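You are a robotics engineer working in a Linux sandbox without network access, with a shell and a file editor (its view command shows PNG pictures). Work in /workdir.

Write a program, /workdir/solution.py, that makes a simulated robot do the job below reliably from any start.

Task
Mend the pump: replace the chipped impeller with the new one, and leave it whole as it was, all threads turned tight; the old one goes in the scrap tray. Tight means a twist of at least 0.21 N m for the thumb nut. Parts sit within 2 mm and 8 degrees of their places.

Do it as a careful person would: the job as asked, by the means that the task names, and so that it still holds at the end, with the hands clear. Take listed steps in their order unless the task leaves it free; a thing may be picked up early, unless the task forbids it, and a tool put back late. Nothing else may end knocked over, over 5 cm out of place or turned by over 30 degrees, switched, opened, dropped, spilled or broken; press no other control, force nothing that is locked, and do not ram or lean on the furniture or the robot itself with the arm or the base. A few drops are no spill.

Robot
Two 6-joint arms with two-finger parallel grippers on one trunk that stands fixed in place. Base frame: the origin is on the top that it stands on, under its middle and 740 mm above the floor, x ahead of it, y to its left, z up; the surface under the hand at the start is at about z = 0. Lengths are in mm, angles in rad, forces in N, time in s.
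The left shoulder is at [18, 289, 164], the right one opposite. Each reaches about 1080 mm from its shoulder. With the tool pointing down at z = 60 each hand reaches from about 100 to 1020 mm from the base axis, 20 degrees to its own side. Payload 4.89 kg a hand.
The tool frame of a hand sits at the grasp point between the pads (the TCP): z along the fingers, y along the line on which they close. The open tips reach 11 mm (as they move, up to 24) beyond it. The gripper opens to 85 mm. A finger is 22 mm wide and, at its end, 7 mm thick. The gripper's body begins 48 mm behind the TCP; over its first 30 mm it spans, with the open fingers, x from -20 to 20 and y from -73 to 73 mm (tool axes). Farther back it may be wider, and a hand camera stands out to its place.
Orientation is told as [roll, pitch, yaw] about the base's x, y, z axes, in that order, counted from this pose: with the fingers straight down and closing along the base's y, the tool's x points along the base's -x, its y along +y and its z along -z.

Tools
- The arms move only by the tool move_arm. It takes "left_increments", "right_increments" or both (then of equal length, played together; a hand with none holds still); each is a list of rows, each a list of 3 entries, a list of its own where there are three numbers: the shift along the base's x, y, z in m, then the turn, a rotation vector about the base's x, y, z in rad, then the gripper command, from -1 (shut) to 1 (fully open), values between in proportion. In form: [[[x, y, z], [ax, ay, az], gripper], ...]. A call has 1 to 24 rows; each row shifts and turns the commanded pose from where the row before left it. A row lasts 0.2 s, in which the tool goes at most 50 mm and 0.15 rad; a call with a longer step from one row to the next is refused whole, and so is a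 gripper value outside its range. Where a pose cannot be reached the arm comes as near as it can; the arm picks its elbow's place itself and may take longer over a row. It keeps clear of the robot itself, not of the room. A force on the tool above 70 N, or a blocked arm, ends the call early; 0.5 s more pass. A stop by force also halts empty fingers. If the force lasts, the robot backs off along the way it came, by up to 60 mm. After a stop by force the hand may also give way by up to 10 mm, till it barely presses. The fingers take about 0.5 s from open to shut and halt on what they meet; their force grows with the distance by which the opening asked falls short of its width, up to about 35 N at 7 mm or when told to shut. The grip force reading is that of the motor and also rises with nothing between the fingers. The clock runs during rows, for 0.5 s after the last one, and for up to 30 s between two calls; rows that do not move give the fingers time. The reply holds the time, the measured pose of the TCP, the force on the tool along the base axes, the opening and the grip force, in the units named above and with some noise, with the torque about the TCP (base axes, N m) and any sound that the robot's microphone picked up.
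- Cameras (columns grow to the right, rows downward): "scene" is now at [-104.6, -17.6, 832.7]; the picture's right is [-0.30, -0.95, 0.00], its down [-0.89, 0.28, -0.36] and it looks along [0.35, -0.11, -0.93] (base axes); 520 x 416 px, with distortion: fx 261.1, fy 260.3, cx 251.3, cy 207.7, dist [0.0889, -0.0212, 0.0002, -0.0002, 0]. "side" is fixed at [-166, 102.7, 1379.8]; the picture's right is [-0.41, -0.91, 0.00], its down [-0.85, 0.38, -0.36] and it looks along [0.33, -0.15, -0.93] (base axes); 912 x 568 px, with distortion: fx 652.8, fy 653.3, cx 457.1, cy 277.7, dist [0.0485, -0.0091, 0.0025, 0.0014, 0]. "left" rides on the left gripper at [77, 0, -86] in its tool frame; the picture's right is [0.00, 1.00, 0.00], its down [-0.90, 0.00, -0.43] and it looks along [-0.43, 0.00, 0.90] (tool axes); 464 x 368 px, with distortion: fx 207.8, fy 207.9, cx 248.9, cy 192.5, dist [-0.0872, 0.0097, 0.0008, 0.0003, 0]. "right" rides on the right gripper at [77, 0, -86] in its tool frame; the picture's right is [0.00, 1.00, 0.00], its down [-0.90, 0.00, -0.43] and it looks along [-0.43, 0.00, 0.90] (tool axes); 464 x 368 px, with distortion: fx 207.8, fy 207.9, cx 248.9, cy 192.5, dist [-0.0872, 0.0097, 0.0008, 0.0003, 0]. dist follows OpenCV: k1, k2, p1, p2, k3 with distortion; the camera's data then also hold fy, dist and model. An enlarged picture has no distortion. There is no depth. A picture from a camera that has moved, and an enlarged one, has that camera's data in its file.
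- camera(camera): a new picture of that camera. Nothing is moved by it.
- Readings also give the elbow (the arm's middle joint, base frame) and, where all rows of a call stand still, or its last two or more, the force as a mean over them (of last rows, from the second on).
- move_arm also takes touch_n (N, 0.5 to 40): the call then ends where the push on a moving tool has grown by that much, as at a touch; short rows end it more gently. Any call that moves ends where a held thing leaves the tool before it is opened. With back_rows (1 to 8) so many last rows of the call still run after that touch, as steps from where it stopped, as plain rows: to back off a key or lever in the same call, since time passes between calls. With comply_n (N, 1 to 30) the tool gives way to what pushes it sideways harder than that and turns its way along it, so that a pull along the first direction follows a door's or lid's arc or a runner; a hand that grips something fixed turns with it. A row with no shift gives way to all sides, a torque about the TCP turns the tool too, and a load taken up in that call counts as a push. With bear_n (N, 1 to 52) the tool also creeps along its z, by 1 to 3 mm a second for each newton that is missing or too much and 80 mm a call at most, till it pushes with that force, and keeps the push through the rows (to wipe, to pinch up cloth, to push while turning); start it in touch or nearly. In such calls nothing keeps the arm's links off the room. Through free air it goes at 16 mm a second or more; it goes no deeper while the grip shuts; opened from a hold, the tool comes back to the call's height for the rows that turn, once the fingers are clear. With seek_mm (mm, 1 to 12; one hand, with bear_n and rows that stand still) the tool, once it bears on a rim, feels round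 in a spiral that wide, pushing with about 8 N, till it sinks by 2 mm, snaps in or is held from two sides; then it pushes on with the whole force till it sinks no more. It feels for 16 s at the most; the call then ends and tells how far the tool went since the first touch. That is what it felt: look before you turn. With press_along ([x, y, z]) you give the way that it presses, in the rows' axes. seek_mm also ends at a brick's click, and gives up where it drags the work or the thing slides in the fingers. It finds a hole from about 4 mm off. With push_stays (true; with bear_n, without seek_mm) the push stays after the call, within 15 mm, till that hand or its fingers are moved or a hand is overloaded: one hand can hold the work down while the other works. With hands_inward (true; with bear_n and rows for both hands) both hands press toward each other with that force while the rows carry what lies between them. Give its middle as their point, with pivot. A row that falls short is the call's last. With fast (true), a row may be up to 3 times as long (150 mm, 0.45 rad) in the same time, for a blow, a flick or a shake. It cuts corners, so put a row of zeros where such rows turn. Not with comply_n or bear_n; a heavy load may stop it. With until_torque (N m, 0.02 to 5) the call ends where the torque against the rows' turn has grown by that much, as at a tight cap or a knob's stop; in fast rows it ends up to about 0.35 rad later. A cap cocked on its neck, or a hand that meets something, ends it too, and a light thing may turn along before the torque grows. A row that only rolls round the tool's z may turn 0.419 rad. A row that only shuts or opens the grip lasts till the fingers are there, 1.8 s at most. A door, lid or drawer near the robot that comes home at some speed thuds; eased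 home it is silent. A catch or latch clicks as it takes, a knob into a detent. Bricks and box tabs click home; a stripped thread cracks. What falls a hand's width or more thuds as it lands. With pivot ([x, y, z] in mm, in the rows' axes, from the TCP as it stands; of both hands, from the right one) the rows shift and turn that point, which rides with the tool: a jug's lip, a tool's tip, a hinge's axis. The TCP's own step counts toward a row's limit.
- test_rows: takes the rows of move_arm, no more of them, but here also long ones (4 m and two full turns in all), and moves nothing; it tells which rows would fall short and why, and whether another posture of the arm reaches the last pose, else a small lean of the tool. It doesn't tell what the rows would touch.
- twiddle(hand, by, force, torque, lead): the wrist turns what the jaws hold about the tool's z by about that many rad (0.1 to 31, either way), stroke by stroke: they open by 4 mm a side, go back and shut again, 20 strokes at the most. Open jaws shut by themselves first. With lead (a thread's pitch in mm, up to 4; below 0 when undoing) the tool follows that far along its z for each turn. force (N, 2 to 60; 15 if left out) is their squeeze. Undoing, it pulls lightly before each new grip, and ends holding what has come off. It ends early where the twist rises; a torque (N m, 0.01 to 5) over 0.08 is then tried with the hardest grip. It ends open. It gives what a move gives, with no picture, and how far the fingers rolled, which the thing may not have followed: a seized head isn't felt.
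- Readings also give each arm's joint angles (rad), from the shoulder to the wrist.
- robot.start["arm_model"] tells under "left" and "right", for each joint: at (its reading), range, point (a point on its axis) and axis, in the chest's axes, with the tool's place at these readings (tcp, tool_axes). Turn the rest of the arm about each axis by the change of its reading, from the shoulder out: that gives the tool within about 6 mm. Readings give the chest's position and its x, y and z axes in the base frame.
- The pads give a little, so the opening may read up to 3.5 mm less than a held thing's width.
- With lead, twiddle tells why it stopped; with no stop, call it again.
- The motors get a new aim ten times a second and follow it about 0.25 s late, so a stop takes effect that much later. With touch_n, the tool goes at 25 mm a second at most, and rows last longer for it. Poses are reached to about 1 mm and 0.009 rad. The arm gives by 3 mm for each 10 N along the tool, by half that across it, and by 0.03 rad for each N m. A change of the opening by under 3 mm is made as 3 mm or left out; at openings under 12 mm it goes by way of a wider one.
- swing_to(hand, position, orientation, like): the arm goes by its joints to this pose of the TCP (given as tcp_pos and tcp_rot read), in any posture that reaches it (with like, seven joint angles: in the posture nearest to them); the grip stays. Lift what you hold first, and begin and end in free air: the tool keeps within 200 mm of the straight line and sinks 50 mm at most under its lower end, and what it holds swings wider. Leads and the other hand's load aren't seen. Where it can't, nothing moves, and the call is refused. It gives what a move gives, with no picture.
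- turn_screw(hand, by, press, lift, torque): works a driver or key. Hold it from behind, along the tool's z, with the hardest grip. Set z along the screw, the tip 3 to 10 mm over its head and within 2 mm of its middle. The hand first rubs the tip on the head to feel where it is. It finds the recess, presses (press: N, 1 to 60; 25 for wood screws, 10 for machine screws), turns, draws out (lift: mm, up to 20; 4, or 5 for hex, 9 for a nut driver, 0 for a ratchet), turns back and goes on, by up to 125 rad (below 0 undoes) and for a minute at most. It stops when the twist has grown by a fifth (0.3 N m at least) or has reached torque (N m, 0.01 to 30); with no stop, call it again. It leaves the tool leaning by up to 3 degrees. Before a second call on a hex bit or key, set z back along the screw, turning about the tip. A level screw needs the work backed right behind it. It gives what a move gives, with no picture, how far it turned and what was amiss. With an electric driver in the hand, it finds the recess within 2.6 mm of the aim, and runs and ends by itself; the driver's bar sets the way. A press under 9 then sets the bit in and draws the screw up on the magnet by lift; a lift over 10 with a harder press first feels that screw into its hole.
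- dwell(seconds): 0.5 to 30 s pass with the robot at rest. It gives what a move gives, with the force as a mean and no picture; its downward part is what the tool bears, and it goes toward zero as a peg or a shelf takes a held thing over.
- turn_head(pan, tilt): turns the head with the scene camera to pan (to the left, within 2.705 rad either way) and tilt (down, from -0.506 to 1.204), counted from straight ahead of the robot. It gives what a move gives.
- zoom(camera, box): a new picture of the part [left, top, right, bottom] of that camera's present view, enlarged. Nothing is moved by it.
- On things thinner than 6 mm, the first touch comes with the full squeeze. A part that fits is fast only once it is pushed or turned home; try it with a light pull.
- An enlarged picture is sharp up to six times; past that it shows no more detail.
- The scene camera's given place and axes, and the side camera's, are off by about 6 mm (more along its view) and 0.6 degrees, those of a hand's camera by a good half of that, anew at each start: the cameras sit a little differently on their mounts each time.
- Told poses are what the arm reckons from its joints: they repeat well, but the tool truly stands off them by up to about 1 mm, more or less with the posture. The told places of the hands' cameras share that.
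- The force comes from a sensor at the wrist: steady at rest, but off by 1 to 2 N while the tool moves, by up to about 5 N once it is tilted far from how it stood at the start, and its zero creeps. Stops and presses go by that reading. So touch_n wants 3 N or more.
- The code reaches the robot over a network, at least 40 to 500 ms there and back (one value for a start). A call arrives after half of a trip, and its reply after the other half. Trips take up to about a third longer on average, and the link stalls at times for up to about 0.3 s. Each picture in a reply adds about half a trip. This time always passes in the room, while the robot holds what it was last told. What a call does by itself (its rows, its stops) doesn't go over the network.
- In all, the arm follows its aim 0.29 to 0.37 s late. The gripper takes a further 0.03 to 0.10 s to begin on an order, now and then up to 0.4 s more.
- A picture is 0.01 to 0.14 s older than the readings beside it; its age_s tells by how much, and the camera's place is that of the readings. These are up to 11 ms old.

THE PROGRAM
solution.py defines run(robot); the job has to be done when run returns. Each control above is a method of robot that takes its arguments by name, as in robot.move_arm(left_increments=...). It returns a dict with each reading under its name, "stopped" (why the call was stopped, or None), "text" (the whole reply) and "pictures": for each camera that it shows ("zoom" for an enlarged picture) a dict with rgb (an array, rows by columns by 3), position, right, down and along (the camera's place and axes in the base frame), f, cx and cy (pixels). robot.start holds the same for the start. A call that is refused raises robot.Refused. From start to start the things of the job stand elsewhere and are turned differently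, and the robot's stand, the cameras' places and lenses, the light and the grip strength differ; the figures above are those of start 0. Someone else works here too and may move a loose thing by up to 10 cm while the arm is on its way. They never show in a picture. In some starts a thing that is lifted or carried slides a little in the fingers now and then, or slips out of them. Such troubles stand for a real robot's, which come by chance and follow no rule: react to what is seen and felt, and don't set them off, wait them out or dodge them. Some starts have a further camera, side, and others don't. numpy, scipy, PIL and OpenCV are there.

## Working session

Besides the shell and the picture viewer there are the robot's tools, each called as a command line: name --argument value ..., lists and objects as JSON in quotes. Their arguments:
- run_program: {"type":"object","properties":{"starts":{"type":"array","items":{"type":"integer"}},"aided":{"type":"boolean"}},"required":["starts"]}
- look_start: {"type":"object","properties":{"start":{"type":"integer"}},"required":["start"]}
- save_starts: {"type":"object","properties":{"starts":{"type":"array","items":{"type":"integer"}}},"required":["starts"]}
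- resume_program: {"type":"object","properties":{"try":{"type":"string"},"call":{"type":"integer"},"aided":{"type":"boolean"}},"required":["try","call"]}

Start 0 reads:
t: 0.0
left_tcp_pos: [449.5, 153.8, 414.3]
left_tcp_rot: [-0.002, 0.0, 0.002]
left_wrist_force: [0.0, -0.1, 0.2]
left_wrist_torque: [0.01, 0.0, -0.01]
left_gripper_width: 85.3
left_grip_force: 0.1
left_joint angles: [0.311, -0.08, 0.0, 1.475, 1.395, 1.569, 0.312]
left_elbow: [26.1, 424.0, 588.1]
right_tcp_pos: [579.5, -288.7, 386.1]
right_tcp_rot: [0.0, 0.0, 0.0]
right_wrist_force: [0.2, -0.1, 0.0]
right_wrist_torque: [0.02, 0.03, 0.0]
right_gripper_width: 85.3
right_grip_force: 0.0
right_joint angles: [-0.005, 0.068, 0.0, 1.4, 1.468, 1.571, -0.005]
right_elbow: [88.9, -413.1, 588.1]
chest position: [-0.1, -0.2, 164.2]
chest axes: [[1.0, 0.0, 0.0], [0.0, 1.0, 0.0], [0.0, 0.0, 1.0]]
head pan, tilt: [-0.307, 1.199]
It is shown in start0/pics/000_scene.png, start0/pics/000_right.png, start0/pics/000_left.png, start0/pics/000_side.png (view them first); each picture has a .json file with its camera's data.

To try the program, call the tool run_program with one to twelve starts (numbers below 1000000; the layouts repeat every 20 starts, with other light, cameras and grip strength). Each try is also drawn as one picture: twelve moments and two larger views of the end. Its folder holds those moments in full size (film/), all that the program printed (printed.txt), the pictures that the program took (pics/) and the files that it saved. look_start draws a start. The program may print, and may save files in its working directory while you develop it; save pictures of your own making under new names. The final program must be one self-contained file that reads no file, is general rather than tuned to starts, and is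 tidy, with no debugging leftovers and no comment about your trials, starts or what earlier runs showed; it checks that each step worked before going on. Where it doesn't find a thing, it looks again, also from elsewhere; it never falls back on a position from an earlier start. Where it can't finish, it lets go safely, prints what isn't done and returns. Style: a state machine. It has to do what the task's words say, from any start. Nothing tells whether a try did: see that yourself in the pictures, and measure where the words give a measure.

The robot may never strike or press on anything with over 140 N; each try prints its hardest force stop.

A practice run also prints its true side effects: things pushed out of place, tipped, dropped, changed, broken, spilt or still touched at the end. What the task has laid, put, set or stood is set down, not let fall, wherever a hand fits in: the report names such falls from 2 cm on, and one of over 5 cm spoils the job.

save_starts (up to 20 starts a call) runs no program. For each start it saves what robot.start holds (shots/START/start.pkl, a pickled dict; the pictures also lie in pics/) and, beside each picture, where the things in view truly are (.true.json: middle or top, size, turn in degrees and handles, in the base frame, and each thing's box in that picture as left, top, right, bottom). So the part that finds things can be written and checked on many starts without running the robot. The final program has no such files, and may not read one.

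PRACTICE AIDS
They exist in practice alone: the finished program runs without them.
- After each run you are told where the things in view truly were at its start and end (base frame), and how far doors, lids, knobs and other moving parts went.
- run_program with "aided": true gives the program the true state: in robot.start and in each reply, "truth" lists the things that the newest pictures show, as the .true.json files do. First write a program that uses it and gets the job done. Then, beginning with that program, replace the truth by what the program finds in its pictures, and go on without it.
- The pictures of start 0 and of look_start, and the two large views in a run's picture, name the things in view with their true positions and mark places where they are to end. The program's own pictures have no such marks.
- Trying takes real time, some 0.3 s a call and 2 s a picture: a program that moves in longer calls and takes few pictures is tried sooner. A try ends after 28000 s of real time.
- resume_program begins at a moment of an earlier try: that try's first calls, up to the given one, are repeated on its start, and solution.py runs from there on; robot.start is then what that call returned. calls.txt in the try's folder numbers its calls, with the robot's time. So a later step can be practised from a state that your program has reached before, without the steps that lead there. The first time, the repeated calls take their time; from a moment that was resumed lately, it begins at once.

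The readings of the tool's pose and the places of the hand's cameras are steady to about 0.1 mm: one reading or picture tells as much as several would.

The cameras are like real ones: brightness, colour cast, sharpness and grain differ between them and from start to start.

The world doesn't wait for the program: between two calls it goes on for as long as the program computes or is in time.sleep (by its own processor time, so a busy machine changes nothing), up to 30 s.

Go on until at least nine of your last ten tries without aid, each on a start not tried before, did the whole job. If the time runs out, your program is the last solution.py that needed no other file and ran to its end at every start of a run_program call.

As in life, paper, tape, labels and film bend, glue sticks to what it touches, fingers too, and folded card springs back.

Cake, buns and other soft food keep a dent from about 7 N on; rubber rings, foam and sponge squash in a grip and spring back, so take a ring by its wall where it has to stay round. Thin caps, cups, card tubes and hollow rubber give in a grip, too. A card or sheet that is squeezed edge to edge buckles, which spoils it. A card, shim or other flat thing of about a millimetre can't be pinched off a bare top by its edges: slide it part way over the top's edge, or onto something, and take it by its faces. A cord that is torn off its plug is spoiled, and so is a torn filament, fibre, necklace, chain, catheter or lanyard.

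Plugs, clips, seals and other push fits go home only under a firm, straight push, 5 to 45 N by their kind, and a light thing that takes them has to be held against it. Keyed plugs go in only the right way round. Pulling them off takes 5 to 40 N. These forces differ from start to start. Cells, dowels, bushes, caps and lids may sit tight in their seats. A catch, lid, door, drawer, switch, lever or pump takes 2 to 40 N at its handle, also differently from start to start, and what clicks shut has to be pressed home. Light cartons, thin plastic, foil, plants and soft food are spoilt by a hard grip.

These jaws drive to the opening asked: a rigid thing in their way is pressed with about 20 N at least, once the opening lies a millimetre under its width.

```bash
cd /workdir; ls -laR . | head -50; cat start0/pics/*.json; nproc; free -g; python3 -V
```

```text
.:
total 16
drwxr-xr-x  4 agent agent 4096 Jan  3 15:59 .
drwxr-xr-x 22 root  root  4096 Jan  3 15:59 ..
drwxr-xr-x  2 agent agent 4096 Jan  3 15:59 pics
drwxr-xr-x  3 agent agent 4096 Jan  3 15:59 start0

./pics:
total 8
drwxr-xr-x 2 agent agent 4096 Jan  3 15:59 .
drwxr-xr-x 4 agent agent 4096 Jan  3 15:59 ..

./start0:
total 12
drwxr-xr-x 3 agent agent 4096 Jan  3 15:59 .
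drwxr-xr-x 4 agent agent 4096 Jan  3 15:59 ..
drwxr-xr-x 2 agent agent 4096 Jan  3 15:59 pics

./start0/pics:
total 1500
drwxr-xr-x 2 agent agent   4096 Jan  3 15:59 .
drwxr-xr-x 3 agent agent   4096 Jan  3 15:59 ..
-rw-r--r-- 1 agent agent    269 Jan  1  1970 000_left.json
-rw-r--r-- 1 agent agent 252853 Jan  1  1970 000_left.png
-rw-r--r-- 1 agent agent    273 Jan  1  1970 000_right.json
-rw-r--r-- 1 agent agent 210259 Jan  1  1970 000_right.png
-rw-r--r-- 1 agent agent    276 Jan  1  1970 000_scene.json
-rw-r--r-- 1 agent agent 334826 Jan  1  1970 000_scene.png
-rw-r--r-- 1 agent agent    276 Jan  1  1970 000_side.json
-rw-r--r-- 1 agent agent 705034 Jan  1  1970 000_side.png
{"position": [373.0, 153.2, 500.8], "right": [0.0004, 1.0, -0.0027], "down": [0.902, 0.0007, 0.4316], "along": [0.4316, -0.0026, -0.902], "f": 207.8, "cx": 248.9, "cy": 192.5, "fy": 207.9, "dist": [-0.0872, 0.0097, 0.0008, 0.0003, 0], "model": "radial", "age_s": 0.028}{"position": [503.7, -288.0, 471.8], "right": [0.0017, 1.0, -0.0016], "down": [0.9023, -0.0009, 0.4311], "along": [0.4311, -0.0022, -0.9023], "f": 207.8, "cx": 248.9, "cy": 192.5, "fy": 207.9, "dist": [-0.0872, 0.0097, 0.0008, 0.0003, 0], "model": "radial", "age_s": 0.052}{"position": [-104.6, -17.6, 832.7], "right": [-0.3022, -0.9533, 0.0], "down": [-0.8882, 0.2815, -0.3632], "along": [0.3462, -0.1097, -0.9317], "f": 261.1, "cx": 251.3, "cy": 207.7, "fy": 260.3, "dist": [0.0889, -0.0212, 0.0002, -0.0002, 0], "model": "radial", "age_s": 0.041}{"position": [-166.0, 102.7, 1379.8], "right": [-0.4105, -0.9119, 0.0], "down": [-0.8494, 0.3824, -0.3639], "along": [0.3318, -0.1494, -0.9315], "f": 652.8, "cx": 457.1, "cy": 277.7, "fy": 653.3, "dist": [0.0485, -0.0091, 0.0025, 0.0014, 0], "model": "radial", "age_s": 0.083}2
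               total        used        free      shared  buff/cache   available
Mem:               3           0           3           0           0           3
Swap:              0           0           0
Python 3.13.15
```

View /workdir/start0/pics/000_scene.png

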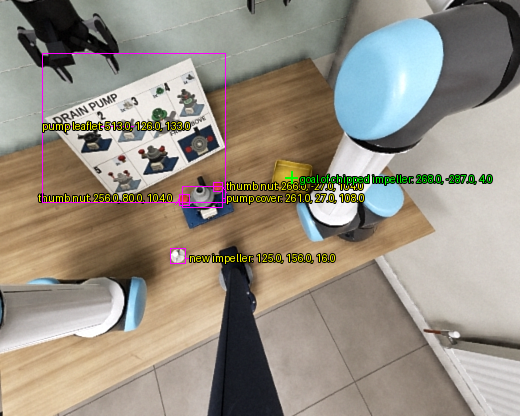

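View /workdir/start0/pics/000_right.png

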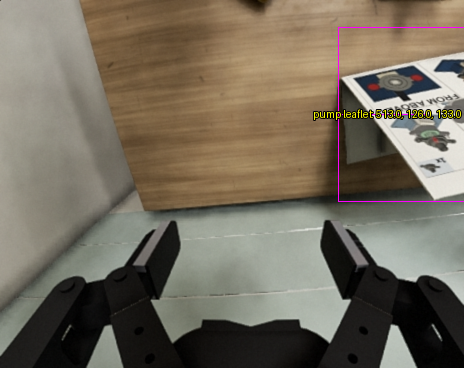

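View /workdir/start0/pics/000_left.png

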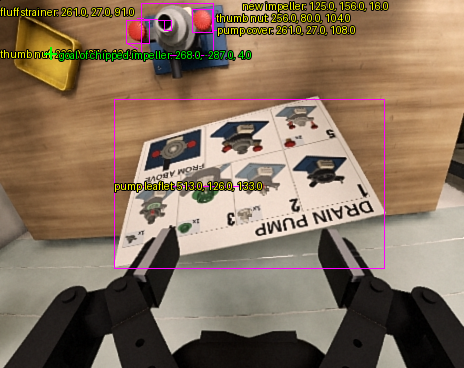

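View /workdir/start0/pics/000_side.png

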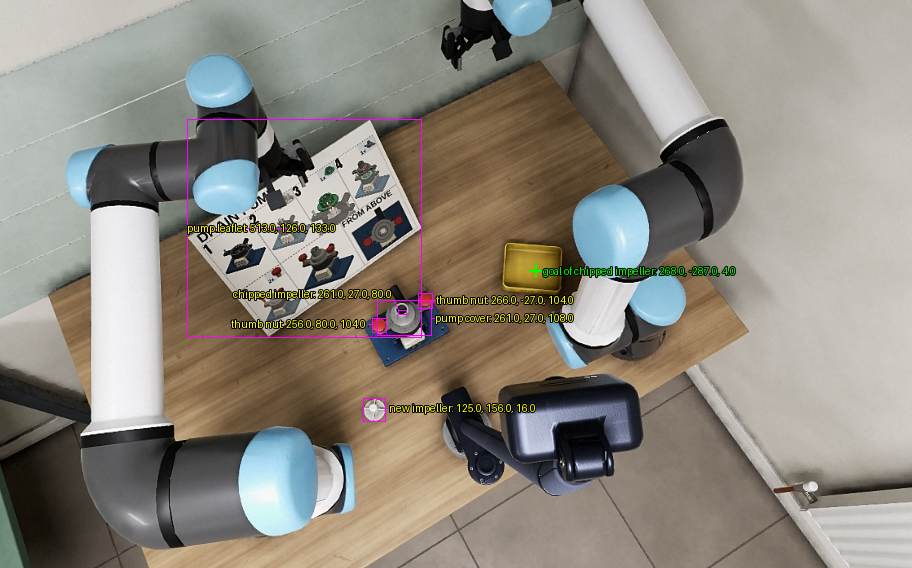

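save_starts --starts '[0,1,2,3,4,5,6,7,8,9,10,11,12,13,14,15,16,17,18,19]'

```text
shots/0: start.pkl, pics/000_scene.true.json, pics/000_right.true.json, pics/000_left.true.json, pics/000_side.true.json
shots/1: start.pkl, pics/000_scene.true.json, pics/000_right.true.json, pics/000_left.true.json, pics/000_side.true.json
shots/2: start.pkl, pics/000_scene.true.json, pics/000_right.true.json, pics/000_left.true.json, pics/000_side.true.json
shots/3: start.pkl, pics/000_scene.true.json, pics/000_right.true.json, pics/000_left.true.json, pics/000_side.true.json
shots/4: start.pkl, pics/000_scene.true.json, pics/000_right.true.json, pics/000_left.true.json, pics/000_side.true.json
shots/5: start.pkl, pics/000_scene.true.json, pics/000_right.true.json, pics/000_left.true.json, pics/000_side.true.json
shots/6: start.pkl, pics/000_scene.true.json, pics/000_right.true.json, pics/000_left.true.json, pics/000_side.true.json
shots/7: start.pkl, pics/000_scene.true.json, pics/000_right.true.json, pics/000_left.true.json, pics/000_side.true.json
shots/8: start.pkl, pics/000_scene.true.json, pics/000_right.true.json, pics/000_left.true.json, pics/000_side.true.json
shots/9: start.pkl, pics/000_scene.true.json, pics/000_right.true.json, pics/000_left.true.json, pics/000_side.true.json
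shots/10: start.pkl, pics/000_scene.true.json, pics/000_right.true.json, pics/000_left.true.json, pics/000_side.true.json
shots/11: start.pkl, pics/000_scene.true.json, pics/000_right.true.json, pics/000_left.true.json, pics/000_side.true.json
shots/12: start.pkl, pics/000_scene.true.json, pics/000_right.true.json, pics/000_left.true.json, pics/000_side.true.json
shots/13: start.pkl, pics/000_scene.true.json, pics/000_right.true.json, pics/000_left.true.json, pics/000_side.true.json
shots/14: start.pkl, pics/000_scene.true.json, pics/000_right.true.json, pics/000_left.true.json, pics/000_side.true.json
shots/15: start.pkl, pics/000_scene.true.json, pics/000_right.true.json, pics/000_left.true.json, pics/000_side.true.json
shots/16: start.pkl, pics/000_scene.true.json, pics/000_right.true.json, pics/000_left.true.json, pics/000_side.true.json
shots/17: start.pkl, pics/000_scene.true.json, pics/000_right.true.json, pics/000_left.true.json, pics/000_side.true.json
shots/18: start.pkl, pics/000_scene.true.json, pics/000_right.true.json, pics/000_left.true.json, pics/000_side.true.json
shots/19: start.pkl, pics/000_scene.true.json, pics/000_right.true.json, pics/000_left.true.json, pics/000_side.true.json
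```

```bash
cd /workdir; ls shots/0 shots/0/pics; for c in scene side left right; do cat shots/0/pics/000_$c.true.json; echo; done; python3 -c "
import pickle
s=pickle.load(open('shots/0/start.pkl','rb'))
for k,v in s.items():
    if k=='pictures':
        for c,p in v.items(): print(c,{a:(b if a!='rgb' else b.shape) for a,b in p.items()})
    else: print(k,repr(v))
"; pip list 2>/dev/null
```

```text
shots/0:
pics
start.pkl

shots/0/pics:
000_left.json
000_left.png
000_left.true.json
000_right.json
000_right.png
000_right.true.json
000_scene.json
000_scene.png
000_scene.true.json
000_side.json
000_side.png
000_side.true.json
{"time_s": 0.0, "things": [{"name": "new impeller", "centre": [125.0, 156.0, 16.0], "size": [44.0, 44.0, 31.0], "yaw": -28.0, "tilt": 0, "foot_top_z": [0.0, 31.0], "box": [170, 248, 185, 263]}, {"name": "fluff strainer", "centre": [261.0, 27.0, 91.0], "size": [60.0, 60.0, 22.0], "yaw": -85.0, "tilt": 0, "foot_top_z": [80.0, 102.0]}, {"name": "pump cover", "centre": [261.0, 27.0, 108.0], "size": [128.0, 70.0, 48.0], "yaw": -85.0, "tilt": 0, "foot_top_z": [84.0, 132.0], "box": [182, 186, 222, 207]}, {"name": "thumb nut", "centre": [256.0, 80.0, 104.0], "size": [28.0, 28.0, 28.0], "yaw": -85.0, "tilt": 0, "foot_top_z": [90.0, 117.0], "box": [179, 194, 189, 205]}, {"name": "thumb nut", "centre": [266.0, -27.0, 104.0], "size": [28.0, 28.0, 28.0], "yaw": -85.0, "tilt": 0, "foot_top_z": [90.0, 117.0], "box": [213, 182, 222, 191]}, {"name": "chipped impeller", "centre": [261.0, 27.0, 80.0], "size": [44.0, 44.0, 31.0], "yaw": -85.0, "tilt": 0, "foot_top_z": [64.0, 95.0]}, {"name": "pump scrap", "top": [268.0, -287.0, 4.0], "size": [124.0, 104.0], "yaw": -120.0}, {"name": "pump leaflet", "centre": [513.0, 126.0, 133.0], "size": [420.0, 193.0, 265.0], "yaw":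 -76.0, "tilt": 0, "foot_top_z": [0.0, 265.0], "box": [42, 53, 225, 202]}]}
{"time_s": 0.0, "things": [{"name": "new impeller", "centre": [125.0, 156.0, 16.0], "size": [44.0, 44.0, 31.0], "yaw": -28.0, "tilt": 0, "foot_top_z": [0.0, 31.0], "box": [363, 398, 385, 421]}, {"name": "fluff strainer", "centre": [261.0, 27.0, 91.0], "size": [60.0, 60.0, 22.0], "yaw": -85.0, "tilt": 0, "foot_top_z": [80.0, 102.0]}, {"name": "pump cover", "centre": [261.0, 27.0, 108.0], "size": [128.0, 70.0, 48.0], "yaw": -85.0, "tilt": 0, "foot_top_z": [84.0, 132.0], "box": [377, 300, 431, 335]}, {"name": "thumb nut", "centre": [256.0, 80.0, 104.0], "size": [28.0, 28.0, 28.0], "yaw": -85.0, "tilt": 0, "foot_top_z": [90.0, 117.0], "box": [372, 318, 386, 332]}, {"name": "thumb nut", "centre": [266.0, -27.0, 104.0], "size": [28.0, 28.0, 28.0], "yaw": -85.0, "tilt": 0, "foot_top_z": [90.0, 117.0], "box": [418, 293, 432, 308]}, {"name": "chipped impeller", "centre": [261.0, 27.0, 80.0], "size": [44.0, 44.0, 31.0], "yaw": -85.0, "tilt": 0, "foot_top_z": [64.0, 95.0], "box": [398, 310, 406, 314]}, {"name": "pump scrap", "top": [268.0, -287.0, 4.0], "size": [124.0, 104.0], "yaw": -120.0}, {"name": "pump leaflet", "centre": [513.0, 126.0, 133.0], "size": [420.0, 193.0, 265.0], "yaw": -76.0, "tilt": 0, "foot_top_z": [0.0, 265.0], "box": [187, 119, 421, 337]}]}
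{"time_s": 0.0, "things": [{"name": "new impeller", "centre": [125.0, 156.0, 16.0], "size": [44.0, 44.0, 31.0], "yaw": -28.0, "tilt": 0, "foot_top_z": [0.0, 31.0], "box": [242, -28, 259, -25]}, {"name": "fluff strainer", "centre": [261.0, 27.0, 91.0], "size": [60.0, 60.0, 22.0], "yaw": -85.0, "tilt": 0, "foot_top_z": [80.0, 102.0], "box": [164, 20, 171, 30]}, {"name": "pump cover", "centre": [261.0, 27.0, 108.0], "size": [128.0, 70.0, 48.0], "yaw": -85.0, "tilt": 0, "foot_top_z": [84.0, 132.0], "box": [141, 3, 213, 55]}, {"name": "thumb nut", "centre": [256.0, 80.0, 104.0], "size": [28.0, 28.0, 28.0], "yaw": -85.0, "tilt": 0, "foot_top_z": [90.0, 117.0], "box": [192, 9, 212, 32]}, {"name": "thumb nut", "centre": [266.0, -27.0, 104.0], "size": [28.0, 28.0, 28.0], "yaw": -85.0, "tilt": 0, "foot_top_z": [90.0, 117.0], "box": [126, 20, 149, 43]}, {"name": "chipped impeller", "centre": [261.0, 27.0, 80.0], "size": [44.0, 44.0, 31.0], "yaw": -85.0, "tilt": 0, "foot_top_z": [64.0, 95.0]}, {"name": "pump scrap", "top": [268.0, -287.0, 4.0], "size": [124.0, 104.0], "yaw": -120.0}, {"name": "pump leaflet", "centre": [513.0, 126.0, 133.0], "size": [420.0, 193.0, 265.0], "yaw": -76.0, "tilt": 0, "foot_top_z": [0.0, 265.0], "box": [114, 99, 384, 268]}]}
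{"time_s": 0.0, "things": [{"name": "new impeller", "centre": [125.0, 156.0, 16.0], "size": [44.0, 44.0, 31.0], "yaw": -28.0, "tilt": 0, "foot_top_z": [0.0, 31.0]}, {"name": "fluff strainer", "centre": [261.0, 27.0, 91.0], "size": [60.0, 60.0, 22.0], "yaw": -85.0, "tilt": 0, "foot_top_z": [80.0, 102.0]}, {"name": "pump cover", "centre": [261.0, 27.0, 108.0], "size": [128.0, 70.0, 48.0], "yaw": -85.0, "tilt": 0, "foot_top_z": [84.0, 132.0]}, {"name": "thumb nut", "centre": [256.0, 80.0, 104.0], "size": [28.0, 28.0, 28.0], "yaw": -85.0, "tilt": 0, "foot_top_z": [90.0, 117.0]}, {"name": "thumb nut", "centre": [266.0, -27.0, 104.0], "size": [28.0, 28.0, 28.0], "yaw": -85.0, "tilt": 0, "foot_top_z": [90.0, 117.0]}, {"name": "chipped impeller", "centre": [261.0, 27.0, 80.0], "size": [44.0, 44.0, 31.0], "yaw": -85.0, "tilt": 0, "foot_top_z": [64.0, 95.0]}, {"name": "pump scrap", "top": [268.0, -287.0, 4.0], "size": [124.0, 104.0], "yaw": -120.0}, {"name": "pump leaflet", "centre": [513.0, 126.0, 133.0], "size": [420.0, 193.0, 265.0], "yaw": -76.0, "tilt": 0, "foot_top_z": [0.0, 265.0], "box": [338, 27, 512, 201]}]}
stopped None
text 't: 0.0\nleft_tcp_pos: [449.5, 153.8, 414.3]\nleft_tcp_rot: [-0.002, 0.0, 0.002]\nleft_wrist_force: [0.0, -0.1, 0.2]\nleft_wrist_torque: [0.01, 0.0, -0.01]\nleft_gripper_width: 85.3\nleft_grip_force: 0.1\nleft_joint angles: [0.311, -0.08, 0.0, 1.475, 1.395, 1.569, 0.312]\nleft_elbow: [26.1, 424.0, 588.1]\nright_tcp_pos: [579.5, -288.7, 386.1]\nright_tcp_rot: [0.0, 0.0, 0.0]\nright_wrist_force: [0.2, -0.1, 0.0]\nright_wrist_torque: [0.02, 0.03, 0.0]\nright_gripper_width: 85.3\nright_grip_force: 0.0\nright_joint angles: [-0.005, 0.068, 0.0, 1.4, 1.468, 1.571, -0.005]\nright_elbow: [88.9, -413.1, 588.1]\nchest position: [-0.1, -0.2, 164.2]\nchest axes: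 [[1.0, 0.0, 0.0], [0.0, 1.0, 0.0], [0.0, 0.0, 1.0]]\nhead pan, tilt: [-0.307, 1.199]'
t 0.0
left_tcp_pos [449.5, 153.8, 414.3]
left_tcp_rot [-0.002, 0.0, 0.002]
left_wrist_force [0.0, -0.1, 0.2]
left_wrist_torque [0.01, 0.0, -0.01]
left_gripper_width 85.3
left_grip_force 0.1
left_joint angles [0.311, -0.08, 0.0, 1.475, 1.395, 1.569, 0.312]
left_elbow [26.1, 424.0, 588.1]
right_tcp_pos [579.5, -288.7, 386.1]
right_tcp_rot [0.0, 0.0, 0.0]
right_wrist_force [0.2, -0.1, 0.0]
right_wrist_torque [0.02, 0.03, 0.0]
right_gripper_width 85.3
right_grip_force 0.0
right_joint angles [-0.005, 0.068, 0.0, 1.4, 1.468, 1.571, -0.005]
right_elbow [88.9, -413.1, 588.1]
chest position [-0.1, -0.2, 164.2]
chest axes [[1.0, 0.0, 0.0], [0.0, 1.0, 0.0], [0.0, 0.0, 1.0]]
head pan, tilt [-0.307, 1.199]
scene {'position': array([-104.6,  -17.6,  832.7]), 'right': array([-0.3022, -0.9533,  0.    ]), 'down': array([-0.8882,  0.2815, -0.3632]), 'along': array([ 0.3462, -0.1097, -0.9317]), 'f': 261.1, 'cx': 251.3, 'cy': 207.7, 'fy': 260.3, 'dist': array([ 0.0889, -0.0212,  0.0002, -0.0002,  0.    ]), 'model': 'radial', 'age_s': 0.041, 'rgb': (416, 520, 3)}
right {'position': array([ 503.7, -288. ,  471.8]), 'right': array([ 0.0017,  1.    , -0.0016]), 'down': array([ 9.023e-01, -9.000e-04,  4.311e-01]), 'along': array([ 0.4311, -0.0022, -0.9023]), 'f': 207.8, 'cx': 248.9, 'cy': 192.5, 'fy': 207.9, 'dist': array([-0.0872,  0.0097,  0.0008,  0.0003,  0.    ]), 'model': 'radial', 'age_s': 0.052, 'rgb': (368, 464, 3)}
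left {'position': array([373. , 153.2, 500.8]), 'right': array([ 4.0e-04,  1.0e+00, -2.7e-03]), 'down': array([9.020e-01, 7.000e-04, 4.316e-01]), 'along': array([ 0.4316, -0.0026, -0.902 ]), 'f': 207.8, 'cx': 248.9, 'cy': 192.5, 'fy': 207.9, 'dist': array([-0.0872,  0.0097,  0.0008,  0.0003,  0.    ]), 'model': 'radial', 'age_s': 0.028, 'rgb': (368, 464, 3)}
side {'position': array([-166. ,  102.7, 1379.8]), 'right': array([-0.4105, -0.9119,  0.    ]), 'down': array([-0.8494,  0.3824, -0.3639]), 'along': array([ 0.3318, -0.1494, -0.9315]), 'f': 652.8, 'cx': 457.1, 'cy': 277.7, 'fy': 653.3, 'dist': array([ 0.0485, -0.0091,  0.0025,  0.0014,  0.    ]), 'model': 'radial', 'age_s': 0.083, 'rgb': (568, 912, 3)}
arm_model {'left': {'at': [0.31102, -0.07959, 0.00017, 1.47428, 1.39504, 1.56975, 0.31206], 'range': [[-2.96706, 2.96706], [-1.65806, 1.95477], [0.0, 0.0], [0.03491, 2.86234], [-1.15192, 4.76475], [-2.96706, 2.96706], [-3.05433, 3.05433]], 'point': [[60.0, 420.0, 0.0], [17.8, 288.6, 0.0], [17.8, 288.6, 0.0], [25.7, 423.7, 423.7], [393.1, 305.6, 492.3], [354.3, 184.7, 492.3], [449.5, 154.0, 392.4]], 'axis': [[0.0, 0.0, -1.0], [0.306, 0.952, 0.0], [0.0, 0.0, 0.0], [0.306, 0.952, 0.0], [-0.306, -0.952, 0.0], [0.952, -0.306, 0.0002], [0.0001, 0.0011, 1.0]], 'slides': [False, False, False, False, False, False, False], 'tcp': [449.5, 153.8, 250.3], 'tool_axes': [[-1.0, -0.0011, 0.0001], [-0.0011, 1.0, -0.0011], [-0.0001, -0.0011, -1.0]]}, 'right': {'at': [-0.00524, 0.06824, 0.0, 1.39993, 1.46747, 1.57062, -0.00489], 'range': [[-2.96706, 2.96706], [-1.65806, 1.95477], [0.0, 0.0], [0.03491, 2.86234], [-1.15192, 4.76475], [-2.96706, 2.96706], [-3.05433, 3.05433]], 'point': [[60.0, -420.0, 0.0], [60.7, -282.0, 0.0], [60.7, -282.0, 0.0], [89.0, -413.2, 424.0], [479.0, -415.2, 464.2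], [479.6, -288.2, 464.2], [579.6, -288.7, 364.1]], 'axis': [[0.0, 0.0, 1.0], [0.0052, 1.0, 0.0], [0.0, 0.0, 0.0], [0.0052, 1.0, 0.0], [-0.0052, -1.0, 0.0], [-1.0, 0.0052, 0.0007], [-0.0007, 0.0001, -1.0]], 'slides': [False, False, False, False, False, False, False], 'tcp': [579.5, -288.7, 222.1], 'tool_axes': [[-1.0, 0.0003, 0.0007], [0.0003, 1.0, 0.0001], [-0.0007, 0.0001, -1.0]]}}
```

```bash
cd /workdir; python3 -c "
import pickle,json,glob,os
import numpy as np
for i in range(20):
    s=pickle.load(open(f'shots/{i}/start.pkl','rb'))
    print('==',i,list(s['pictures']), s['left_tcp_pos'],s['right_tcp_pos'], s['head pan, tilt'], s['chest position'], s['arm_model']['left']['point'][0], s['arm_model']['right']['point'][0], 'scene',s['pictures']['scene']['position'], s['pictures']['scene']['f'], s['pictures']['left']['f'], s['pictures']['left']['rgb'].shape)
    t=json.load(open(f'shots/{i}/pics/000_scene.true.json'))
    for th in t['things']:
        print('   ',th['name'],th.get('centre',th.get('top')),th['size'],th['yaw'],th.get('foot_top_z'), th.get('box'))
"
```

```text
== 0 ['scene', 'right', 'left', 'side'] [449.5, 153.8, 414.3] [579.5, -288.7, 386.1] [-0.307, 1.199] [-0.1, -0.2, 164.2] [60.0, 420.0, 0.0] [60.0, -420.0, 0.0] scene [-104.6  -17.6  832.7] 261.1 207.8 (368, 464, 3)
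    new impeller [125.0, 156.0, 16.0] [44.0, 44.0, 31.0] -28.0 [0.0, 31.0] [170, 248, 185, 263]
    fluff strainer [261.0, 27.0, 91.0] [60.0, 60.0, 22.0] -85.0 [80.0, 102.0] None
    pump cover [261.0, 27.0, 108.0] [128.0, 70.0, 48.0] -85.0 [84.0, 132.0] [182, 186, 222, 207]
    thumb nut [256.0, 80.0, 104.0] [28.0, 28.0, 28.0] -85.0 [90.0, 117.0] [179, 194, 189, 205]
    thumb nut [266.0, -27.0, 104.0] [28.0, 28.0, 28.0] -85.0 [90.0, 117.0] [213, 182, 222, 191]
    chipped impeller [261.0, 27.0, 80.0] [44.0, 44.0, 31.0] -85.0 [64.0, 95.0] None
    pump scrap [268.0, -287.0, 4.0] [124.0, 104.0] -120.0 None None
    pump leaflet [513.0, 126.0, 133.0] [420.0, 193.0, 265.0] -76.0 [0.0, 265.0] [42, 53, 225, 202]
== 1 ['scene', 'right', 'left', 'side'] [438.6, 349.3, 411.3] [600.1, -177.4, 322.6] [-0.079, 1.197] [0.1, 0.0, 164.1] [60.0, 420.0, 0.0] [60.0, -420.0, 0.0] scene [-102.    -4.6  832.9] 264.3 207.8 (368, 464, 3)
    new impeller [174.0, 191.0, 16.0] [44.0, 44.0, 31.0] -177.0 [0.0, 31.0] [180, 217, 194, 231]
    pump cover [239.0, 47.0, 108.0] [128.0, 70.0, 48.0] -86.0 [84.0, 132.0] [208, 182, 249, 204]
    thumb nut [235.0, 101.0, 104.0] [28.0, 28.0, 28.0] -86.0 [90.0, 117.0] [205, 186, 215, 197]
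    thumb nut [243.0, -7.0, 104.0] [28.0, 28.0, 28.0] -86.0 [90.0, 117.0] [241, 182, 251, 191]
    chipped impeller [239.0, 47.0, 80.0] [44.0, 44.0, 31.0] -86.0 [64.0, 95.0] None
    pump scrap [176.0, -125.0, 4.0] [124.0, 104.0] -6.0 None None
    pump leaflet [540.0, 15.0, 133.0] [420.0, 193.0, 265.0] -98.0 [0.0, 265.0] [157, 50, 303, 152]
== 2 ['scene', 'right', 'left', 'side'] [534.7, 169.5, 332.8] [534.3, -403.0, 338.1] [-0.347, 1.087] [-0.2, 0.0, 164.2] [60.0, 420.0, 0.0] [60.0, -420.0, 0.0] scene [-97.3 -22.6 839.7] 214.7 207.8 (368, 464, 3)
    new impeller [196.0, -66.0, 16.0] [44.0, 44.0, 31.0] 97.0 [0.0, 31.0] [233, 236, 244, 247]
    fluff strainer [298.0, -6.0, 91.0] [60.0, 60.0, 22.0] -94.0 [80.0, 102.0] None
    pump cover [298.0, -6.0, 108.0] [128.0, 70.0, 48.0] -94.0 [84.0, 132.0] [198, 208, 231, 225]
    thumb nut [302.0, 48.0, 104.0] [28.0, 28.0, 28.0] -94.0 [90.0, 117.0] [195, 213, 203, 221]
    thumb nut [294.0, -60.0, 104.0] [28.0, 28.0, 28.0] -94.0 [90.0, 117.0] [224, 206, 231, 214]
    chipped impeller [298.0, -6.0, 80.0] [44.0, 44.0, 31.0] -94.0 [64.0, 95.0] None
    pump scrap [273.0, -241.0, 4.0] [124.0, 104.0] -62.0 None None
    pump leaflet [549.0, -43.0, 133.0] [420.0, 193.0, 265.0] -103.0 [0.0, 265.0] [143, 117, 258, 198]
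== 3 ['scene', 'right', 'left', 'side'] [631.9, 356.8, 350.5] [512.6, -227.7, 410.3] [-0.29, 1.201] [-0.1, -0.0, 164.1] [60.0, 420.0, 0.0] [60.0, -420.0, 0.0] scene [-104.4  -16.6  832.7] 264.1 207.8 (368, 464, 3)
    new impeller [122.0, 56.0, 16.0] [44.0, 44.0, 31.0] -86.0 [0.0, 31.0] [199, 237, 213, 251]
    pump cover [263.0, 44.0, 108.0] [128.0, 70.0, 48.0] -96.0 [84.0, 132.0] [174, 182, 217, 205]
    thumb nut [269.0, 97.0, 104.0] [28.0, 28.0, 28.0] -96.0 [90.0, 117.0] [170, 188, 181, 197]
    thumb nut [257.0, -10.0, 104.0] [28.0, 28.0, 28.0] -96.0 [90.0, 117.0] [207, 182, 217, 192]
    chipped impeller [263.0, 44.0, 80.0] [44.0, 44.0, 31.0] -96.0 [64.0, 95.0] None
    pump scrap [321.0, -200.0, 4.0] [124.0, 104.0] -76.0 None None
    pump leaflet [567.0, 113.0, 133.0] [420.0, 193.0, 265.0] -84.0 [0.0, 265.0] [45, 36, 226, 175]
    scrap tray [321.0, -200.0, 14.0] [130.0, 110.0, 28.0] -76.0 [0.0, 28.0] [242, 148, 288, 190]
== 4 ['scene', 'right', 'left', 'side'] [567.0, 555.0, 340.7] [474.3, -20.4, 398.9] [0.326, 1.169] [0.1, 0.0, 163.9] [60.0, 420.0, 0.0] [60.0, -420.0, 0.0] scene [-102.7   19.4  834.6] 245.6 207.8 (368, 464, 3)
    new impeller [154.0, 192.0, 16.0] [44.0, 44.0, 31.0] -175.0 [0.0, 31.0] [218, 215, 231, 228]
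    fluff strainer [311.0, 112.0, 91.0] [60.0, 60.0, 22.0] -84.0 [80.0, 102.0] None
    pump cover [311.0, 112.0, 108.0] [128.0, 70.0, 48.0] -84.0 [84.0, 132.0] [243, 170, 279, 190]
    thumb nut [306.0, 165.0, 104.0] [28.0, 28.0, 28.0] -84.0 [90.0, 117.0] [241, 170, 250, 179]
    thumb nut [316.0, 58.0, 104.0] [28.0, 28.0, 28.0] -84.0 [90.0, 117.0] [272, 176, 281, 185]
    chipped impeller [311.0, 112.0, 80.0] [44.0, 44.0, 31.0] -84.0 [64.0, 95.0] None
    pump scrap [287.0, -84.0, 4.0] [124.0, 104.0] -67.0 None None
    pump leaflet [567.0, 245.0, 133.0] [420.0, 193.0, 265.0] -79.0 [0.0, 265.0] [186, 54, 316, 155]
    scrap tray [287.0, -84.0, 14.0] [130.0, 110.0, 28.0] -67.0 [0.0, 28.0] [290, 195, 332, 228]
== 5 ['scene', 'right', 'left', 'side'] [485.3, 281.1, 398.3] [468.0, -79.6, 373.8] [0.007, 1.145] [-0.1, -0.0, 163.9] [60.0, 420.0, 0.0] [60.0, -420.0, 0.0] scene [-9.76e+01  5.00e-01  8.36e+02] 191.0 207.8 (368, 464, 3)
    new impeller [150.0, 96.0, 16.0] [44.0, 44.0, 31.0] -141.0 [0.0, 31.0] [225, 231, 235, 240]
    fluff strainer [302.0, 81.0, 91.0] [60.0, 60.0, 22.0] -85.0 [80.0, 102.0] None
    pump cover [302.0, 81.0, 108.0] [128.0, 70.0, 48.0] -85.0 [84.0, 132.0] [219, 188, 248, 204]
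    thumb nut [297.0, 135.0, 104.0] [28.0, 28.0, 28.0] -85.0 [90.0, 117.0] [217, 191, 224, 198]
    thumb nut [306.0, 28.0, 104.0] [28.0, 28.0, 28.0] -85.0 [90.0, 117.0] [243, 189, 249, 197]
    chipped impeller [302.0, 81.0, 80.0] [44.0, 44.0, 31.0] -85.0 [64.0, 95.0] None
    pump scrap [426.0, -196.0, 4.0] [124.0, 104.0] -96.0 None None
    pump leaflet [623.0, 69.0, 133.0] [420.0, 193.0, 265.0] -79.0 [0.0, 265.0] [185, 95, 282, 172]
    scrap tray [426.0, -196.0, 14.0] [130.0, 110.0, 28.0] -96.0 [0.0, 28.0] [278, 170, 306, 194]
== 6 ['scene', 'right', 'left', 'side'] [505.1, 436.1, 388.8] [472.4, -49.0, 381.2] [0.188, 1.15] [0.1, -0.1, 163.9] [60.0, 420.0, 0.0] [60.0, -420.0, 0.0] scene [-99.1  11.6 835.7] 250.6 207.8 (368, 464, 3)
    new impeller [181.0, 234.0, 16.0] [44.0, 44.0, 31.0] 106.0 [0.0, 31.0] [195, 216, 208, 229]
    fluff strainer [288.0, 107.0, 91.0] [60.0, 60.0, 22.0] -94.0 [80.0, 102.0] None
    pump cover [288.0, 107.0, 108.0] [128.0, 70.0, 48.0] -94.0 [84.0, 132.0] [224, 180, 261, 201]
    thumb nut [292.0, 161.0, 104.0] [28.0, 28.0, 28.0] -94.0 [90.0, 117.0] [222, 180, 231, 189]
    thumb nut [285.0, 54.0, 104.0] [28.0, 28.0, 28.0] -94.0 [90.0, 117.0] [254, 187, 262, 196]
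    pump scrap [262.0, -161.0, 4.0] [124.0, 104.0] -64.0 None None
    pump leaflet [584.0, 62.0, 133.0] [420.0, 193.0, 265.0] -107.0 [0.0, 265.0] [211, 50, 345, 179]
    scrap tray [262.0, -161.0, 14.0] [130.0, 110.0, 28.0] -64.0 [0.0, 28.0] [294, 201, 340, 240]
== 7 ['scene', 'right', 'left', 'side'] [436.2, 472.0, 413.7] [387.5, 23.0, 357.4] [0.035, 1.004] [0.1, 0.1, 163.9] [60.0, 420.0, 0.0] [60.0, -420.0, 0.0] scene [-87.5   2.6 845.6] 226.4 207.8 (368, 464, 3)
    new impeller [338.0, 47.0, 16.0] [44.0, 44.0, 31.0] -62.0 [0.0, 31.0] [240, 225, 251, 235]
    fluff strainer [219.0, 148.0, 91.0] [60.0, 60.0, 22.0] -89.0 [80.0, 102.0] None
    pump cover [219.0, 148.0, 108.0] [128.0, 70.0, 48.0] -89.0 [84.0, 132.0] [196, 239, 233, 259]
    thumb nut [218.0, 202.0, 104.0] [28.0, 28.0, 28.0] -89.0 [90.0, 117.0] [193, 241, 202, 250]
    thumb nut [220.0, 94.0, 104.0] [28.0, 28.0, 28.0] -89.0 [90.0, 117.0] [225, 242, 233, 250]
    chipped impeller [219.0, 148.0, 80.0] [44.0, 44.0, 31.0] -89.0 [64.0, 95.0] None
    pump scrap [298.0, -93.0, 4.0] [124.0, 104.0] -113.0 None None
    pump leaflet [526.0, 70.0, 133.0] [420.0, 193.0, 265.0] -83.0 [0.0, 265.0] [181, 136, 296, 214]
    scrap tray [298.0, -93.0, 14.0] [130.0, 110.0, 28.0] -113.0 [0.0, 28.0] [261, 222, 300, 258]
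== 8 ['scene', 'right', 'left', 'side'] [610.3, 466.1, 369.2] [475.6, -11.1, 398.3] [0.044, 1.103] [-0.2, -0.0, 164.0] [60.0, 420.0, 0.0] [60.0, -420.0, 0.0] scene [-94.5   2.8 838.7] 195.5 207.8 (368, 464, 3)
    new impeller [78.0, 166.0, 16.0] [44.0, 44.0, 31.0] -102.0 [0.0, 31.0] [207, 257, 218, 269]
    pump cover [190.0, 87.0, 108.0] [128.0, 70.0, 48.0] -92.0 [84.0, 132.0] [217, 223, 248, 240]
    thumb nut [192.0, 141.0, 104.0] [28.0, 28.0, 28.0] -92.0 [90.0, 117.0] [214, 225, 222, 231]
    thumb nut [188.0, 33.0, 104.0] [28.0, 28.0, 28.0] -92.0 [90.0, 117.0] [242, 226, 249, 234]
    chipped impeller [190.0, 87.0, 80.0] [44.0, 44.0, 31.0] -92.0 [64.0, 95.0] None
    pump scrap [174.0, -212.0, 4.0] [124.0, 104.0] -67.0 None None
    pump leaflet [436.0, 173.0, 133.0] [420.0, 193.0, 265.0] -81.0 [0.0, 265.0] [155, 137, 265, 212]
== 9 ['scene', 'right', 'left', 'side'] [565.0, 429.9, 384.0] [474.6, -17.2, 389.5] [0.155, 1.138] [-0.2, -0.0, 164.0] [60.0, 420.0, 0.0] [60.0, -420.0, 0.0] scene [-97.9   9.8 836.5] 240.4 207.8 (368, 464, 3)
    new impeller [361.0, 245.0, 16.0] [44.0, 44.0, 31.0] 31.0 [0.0, 31.0] [203, 178, 215, 189]
    fluff strainer [285.0, 108.0, 91.0] [60.0, 60.0, 22.0] -84.0 [80.0, 102.0] None
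    pump cover [285.0, 108.0, 108.0] [128.0, 70.0, 48.0] -84.0 [84.0, 132.0] [221, 186, 258, 205]
    thumb nut [280.0, 162.0, 104.0] [28.0, 28.0, 28.0] -84.0 [90.0, 117.0] [218, 187, 227, 196]
    thumb nut [291.0, 55.0, 104.0] [28.0, 28.0, 28.0] -84.0 [90.0, 117.0] [251, 189, 258, 198]
    chipped impeller [285.0, 108.0, 80.0] [44.0, 44.0, 31.0] -84.0 [64.0, 95.0] None
    pump scrap [234.0, -106.0, 4.0] [124.0, 104.0] -47.0 None None
    pump leaflet [573.0, 229.0, 133.0] [420.0, 193.0, 265.0] -94.0 [0.0, 265.0] [162, 67, 282, 170]
== 10 ['scene', 'right', 'left', 'side'] [477.6, 497.1, 340.3] [561.1, -12.1, 361.6] [-0.276, 1.201] [0.1, -0.1, 164.1] [60.0, 420.0, 0.0] [60.0, -420.0, 0.0] scene [-104.2  -15.9  832.7] 215.4 207.8 (368, 464, 3)
    new impeller [414.0, 246.0, 16.0] [44.0, 44.0, 31.0] -83.0 [0.0, 31.0] [150, 179, 162, 189]
    pump cover [291.0, 124.0, 108.0] [128.0, 70.0, 48.0] -94.0 [84.0, 132.0] [167, 185, 202, 203]
    thumb nut [295.0, 178.0, 104.0] [28.0, 28.0, 28.0] -94.0 [90.0, 117.0] [163, 190, 172, 198]
    thumb nut [288.0, 70.0, 104.0] [28.0, 28.0, 28.0] -94.0 [90.0, 117.0] [194, 184, 202, 193]
    chipped impeller [291.0, 124.0, 80.0] [44.0, 44.0, 31.0] -94.0 [64.0, 95.0] None
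    pump scrap [287.0, -161.0, 4.0] [124.0, 104.0] -101.0 None None
    pump leaflet [594.0, 145.0, 133.0] [420.0, 193.0, 265.0] -89.0 [0.0, 265.0] [77, 67, 224, 174]
== 11 ['scene', 'right', 'left', 'side'] [467.3, 574.4, 381.1] [474.7, 7.8, 404.1] [0.771, 1.054] [-0.1, -0.1, 164.1] [60.0, 420.0, 0.0] [60.0, -420.0, 0.0] scene [-110.5   48.2  842. ] 244.5 207.8 (368, 464, 3)
    new impeller [234.0, 354.0, 16.0] [44.0, 44.0, 31.0] -87.0 [0.0, 31.0] None
    fluff strainer [230.0, 150.0, 91.0] [60.0, 60.0, 22.0] -88.0 [80.0, 102.0] None
    pump cover [230.0, 150.0, 108.0] [128.0, 70.0, 48.0] -88.0 [84.0, 132.0] [284, 228, 317, 252]
    thumb nut [228.0, 204.0, 104.0] [28.0, 28.0, 28.0] -88.0 [90.0, 117.0] [284, 221, 293, 230]
    thumb nut [232.0, 96.0, 104.0] [28.0, 28.0, 28.0] -88.0 [90.0, 117.0] [311, 241, 321, 251]
    chipped impeller [230.0, 150.0, 80.0] [44.0, 44.0, 31.0] -88.0 [64.0, 95.0] None
    pump scrap [360.0, 159.0, 4.0] [124.0, 104.0] 74.0 None None
    pump leaflet [546.0, 215.0, 133.0] [420.0, 193.0, 265.0] -89.0 [0.0, 265.0] [278, 98, 432, 234]
    scrap tray [360.0, 159.0, 14.0] [130.0, 110.0, 28.0] 74.0 [0.0, 28.0] [295, 202, 339, 242]
== 12 ['scene', 'right', 'left', 'side'] [549.6, 114.6, 320.7] [507.3, -307.8, 403.2] [-0.424, 1.021] [0.1, -0.1, 164.1] [60.0, 420.0, 0.0] [60.0, -420.0, 0.0] scene [-94.8 -29.4 844.4] 198.1 207.8 (368, 464, 3)
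    new impeller [394.0, 32.0, 16.0] [44.0, 44.0, 31.0] 109.0 [0.0, 31.0] [188, 221, 198, 230]
    pump cover [281.0, -24.0, 108.0] [128.0, 70.0, 48.0] -91.0 [84.0, 132.0] [194, 225, 225, 242]
    thumb nut [282.0, 30.0, 104.0] [28.0, 28.0, 28.0] -91.0 [90.0, 117.0] [190, 232, 199, 240]
    thumb nut [279.0, -78.0, 104.0] [28.0, 28.0, 28.0] -91.0 [90.0, 117.0] [218, 222, 225, 230]
    chipped impeller [281.0, -24.0, 80.0] [44.0, 44.0, 31.0] -91.0 [64.0, 95.0] None
    pump scrap [442.0, -322.0, 4.0] [124.0, 104.0] -128.0 None None
    pump leaflet [573.0, 0.0, 133.0] [420.0, 193.0, 265.0] -102.0 [0.0, 265.0] [117, 136, 234, 218]
    scrap tray [442.0, -322.0, 14.0] [130.0, 110.0, 28.0] -128.0 [0.0, 28.0] [244, 179, 273, 202]
== 13 ['scene', 'right', 'left', 'side'] [559.8, 519.5, 384.3] [474.4, -2.6, 400.8] [0.098, 1.208] [-0.1, 0.0, 164.0] [60.0, 420.0, 0.0] [60.0, -420.0, 0.0] scene [-102.9    5.5  832.2] 207.8 207.8 (368, 464, 3)
    new impeller [144.0, 254.0, 16.0] [44.0, 44.0, 31.0] 80.0 [0.0, 31.0] [191, 212, 202, 223]
    pump cover [169.0, 65.0, 108.0] [128.0, 70.0, 48.0] -87.0 [84.0, 132.0] [225, 200, 258, 218]
    thumb nut [166.0, 119.0, 104.0] [28.0, 28.0, 28.0] -87.0 [90.0, 117.0] [223, 202, 230, 211]
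    thumb nut [172.0, 11.0, 104.0] [28.0, 28.0, 28.0] -87.0 [90.0, 117.0] [252, 204, 260, 212]
    chipped impeller [169.0, 65.0, 80.0] [44.0, 44.0, 31.0] -87.0 [64.0, 95.0] None
    pump scrap [188.0, -130.0, 4.0] [124.0, 104.0] -76.0 None None
    pump leaflet [484.0, 81.0, 133.0] [420.0, 193.0, 265.0] -90.0 [0.0, 265.0] [188, 89, 307, 174]
== 14 ['scene', 'right', 'left', 'side'] [604.1, 189.7, 326.7] [517.5, -217.7, 376.5] [-0.325, 1.082] [0.1, -0.0, 164.1] [60.0, 420.0, 0.0] [60.0, -420.0, 0.0] scene [-96.4 -21.4 840.1] 218.3 207.8 (368, 464, 3)
    new impeller [315.0, 86.0, 16.0] [44.0, 44.0, 31.0] -112.0 [0.0, 31.0] [190, 223, 201, 234]
    pump cover [213.0, 2.0, 108.0] [128.0, 70.0, 48.0] -85.0 [84.0, 132.0] [202, 228, 236, 247]
    thumb nut [209.0, 56.0, 104.0] [28.0, 28.0, 28.0] -85.0 [90.0, 117.0] [199, 236, 208, 245]
    thumb nut [218.0, -52.0, 104.0] [28.0, 28.0, 28.0] -85.0 [90.0, 117.0] [228, 225, 236, 233]
    chipped impeller [213.0, 2.0, 80.0] [44.0, 44.0, 31.0] -85.0 [64.0, 95.0] None
    pump scrap [201.0, -180.0, 4.0] [124.0, 104.0] -71.0 None None
    pump leaflet [524.0, -41.0, 133.0] [420.0, 193.0, 265.0] -75.0 [0.0, 265.0] [137, 106, 262, 220]
== 15 ['scene', 'right', 'left', 'side'] [519.7, 336.2, 317.5] [557.7, -65.0, 350.8] [-0.11, 1.138] [0.1, -0.0, 164.1] [60.0, 420.0, 0.0] [60.0, -420.0, 0.0] scene [-97.5  -6.9 836.5] 224.4 207.8 (368, 464, 3)
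    new impeller [255.0, -36.0, 16.0] [44.0, 44.0, 31.0] 61.0 [0.0, 31.0] [241, 209, 252, 220]
    fluff strainer [291.0, 125.0, 91.0] [60.0, 60.0, 22.0] -88.0 [80.0, 102.0] None
    pump cover [291.0, 125.0, 108.0] [128.0, 70.0, 48.0] -88.0 [84.0, 132.0] [185, 192, 220, 211]
    thumb nut [289.0, 178.0, 104.0] [28.0, 28.0, 28.0] -88.0 [90.0, 117.0] [182, 196, 191, 205]
    thumb nut [293.0, 71.0, 104.0] [28.0, 28.0, 28.0] -88.0 [90.0, 117.0] [213, 192, 220, 201]
    chipped impeller [291.0, 125.0, 80.0] [44.0, 44.0, 31.0] -88.0 [64.0, 95.0] None
    pump scrap [242.0, -191.0, 4.0] [124.0, 104.0] -97.0 None None
    pump leaflet [554.0, 146.0, 133.0] [420.0, 193.0, 265.0] -85.0 [0.0, 265.0] [118, 89, 250, 185]
== 16 ['scene', 'right', 'left', 'side'] [498.8, 257.0, 401.9] [596.0, -279.6, 369.4] [-0.024, 1.018] [-0.0, 0.0, 164.0] [60.0, 420.0, 0.0] [60.0, -420.0, 0.0] scene [-88.3  -1.7 844.7] 210.9 207.8 (368, 464, 3)
    new impeller [87.0, 44.0, 16.0] [44.0, 44.0, 31.0] 52.0 [0.0, 31.0] [230, 278, 241, 290]
    pump cover [209.0, 26.0, 108.0] [128.0, 70.0, 48.0] -86.0 [84.0, 132.0] [223, 236, 257, 255]
    thumb nut [205.0, 80.0, 104.0] [28.0, 28.0, 28.0] -86.0 [90.0, 117.0] [221, 240, 229, 248]
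    thumb nut [212.0, -28.0, 104.0] [28.0, 28.0, 28.0] -86.0 [90.0, 117.0] [251, 237, 258, 246]
    chipped impeller [209.0, 26.0, 80.0] [44.0, 44.0, 31.0] -86.0 [64.0, 95.0] None
    pump scrap [143.0, -196.0, 4.0] [124.0, 104.0] -73.0 None None
    pump leaflet [477.0, 20.0, 133.0] [420.0, 193.0, 265.0] -92.0 [0.0, 265.0] [185, 148, 294, 216]
== 17 ['scene', 'right', 'left', 'side'] [408.0, 600.6, 406.2] [385.7, 47.3, 394.7] [0.29, 1.089] [-0.1, -0.0, 163.9] [60.0, 420.0, 0.0] [60.0, -420.0, 0.0] scene [-96.3  19.  839.6] 265.2 207.8 (368, 464, 3)
    new impeller [117.0, 264.0, 16.0] [44.0, 44.0, 31.0] -66.0 [0.0, 31.0] [192, 246, 206, 260]
    fluff strainer [168.0, 96.0, 91.0] [60.0, 60.0, 22.0] -92.0 [80.0, 102.0] None
    pump cover [168.0, 96.0, 108.0] [128.0, 70.0, 48.0] -92.0 [84.0, 132.0] [233, 233, 273, 257]
    thumb nut [170.0, 150.0, 104.0] [28.0, 28.0, 28.0] -92.0 [90.0, 117.0] [231, 230, 241, 241]
    thumb nut [166.0, 42.0, 104.0] [28.0, 28.0, 28.0] -92.0 [90.0, 117.0] [266, 242, 277, 253]
    pump scrap [174.0, -114.0, 4.0] [124.0, 104.0] -85.0 None None
    pump leaflet [432.0, -25.0, 133.0] [420.0, 193.0, 265.0] -87.0 [0.0, 265.0] [243, 118, 406, 232]
== 18 ['scene', 'right', 'left', 'side'] [484.8, 282.4, 322.7] [556.1, -73.0, 348.9] [0.01, 1.119] [0.2, -0.1, 164.0] [60.0, 420.0, 0.0] [60.0, -420.0, 0.0] scene [-9.550e+01  6.000e-01  8.377e+02] 216.4 207.8 (368, 464, 3)
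    new impeller [350.0, 103.0, 16.0] [44.0, 44.0, 31.0] 123.0 [0.0, 31.0] [223, 195, 234, 204]
    pump cover [235.0, 94.0, 108.0] [128.0, 70.0, 48.0] -95.0 [84.0, 132.0] [210, 207, 244, 225]
    thumb nut [239.0, 148.0, 104.0] [28.0, 28.0, 28.0] -95.0 [90.0, 117.0] [208, 208, 216, 216]
    thumb nut [231.0, 40.0, 104.0] [28.0, 28.0, 28.0] -95.0 [90.0, 117.0] [237, 210, 245, 218]
    chipped impeller [235.0, 94.0, 80.0] [44.0, 44.0, 31.0] -95.0 [64.0, 95.0] None
    pump scrap [297.0, -162.0, 4.0] [124.0, 104.0] -55.0 None None
    pump leaflet [555.0, -26.0, 133.0] [420.0, 193.0, 265.0] -95.0 [0.0, 265.0] [205, 100, 319, 182]
    scrap tray [297.0, -162.0, 14.0] [130.0, 110.0, 28.0] -55.0 [0.0, 28.0] [271, 192, 311, 228]
== 19 ['scene', 'right', 'left', 'side'] [448.2, 156.8, 414.0] [520.9, -208.5, 327.3] [-0.34, 1.121] [-0.2, -0.1, 164.0] [60.0, 420.0, 0.0] [60.0, -420.0, 0.0] scene [-99.4 -21.4 837.6] 233.7 207.8 (368, 464, 3)
    new impeller [432.0, -31.0, 16.0] [44.0, 44.0, 31.0] -130.0 [0.0, 31.0] [207, 181, 218, 191]
    pump cover [320.0, 35.0, 108.0] [128.0, 70.0, 48.0] -95.0 [84.0, 132.0] [181, 196, 218, 215]
    thumb nut [324.0, 89.0, 104.0] [28.0, 28.0, 28.0] -95.0 [90.0, 117.0] [178, 201, 187, 210]
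    thumb nut [315.0, -19.0, 104.0] [28.0, 28.0, 28.0] -95.0 [90.0, 117.0] [209, 194, 218, 203]
    chipped impeller [320.0, 35.0, 80.0] [44.0, 44.0, 31.0] -95.0 [64.0, 95.0] None
    pump scrap [222.0, -226.0, 4.0] [124.0, 104.0] -62.0 None None
    pump leaflet [647.0, -64.0, 133.0] [420.0, 193.0, 265.0] -97.0 [0.0, 265.0] [129, 76, 257, 172]
    scrap tray [222.0, -226.0, 14.0] [130.0, 110.0, 28.0] -62.0 [0.0, 28.0] [255, 194, 297, 234]
```

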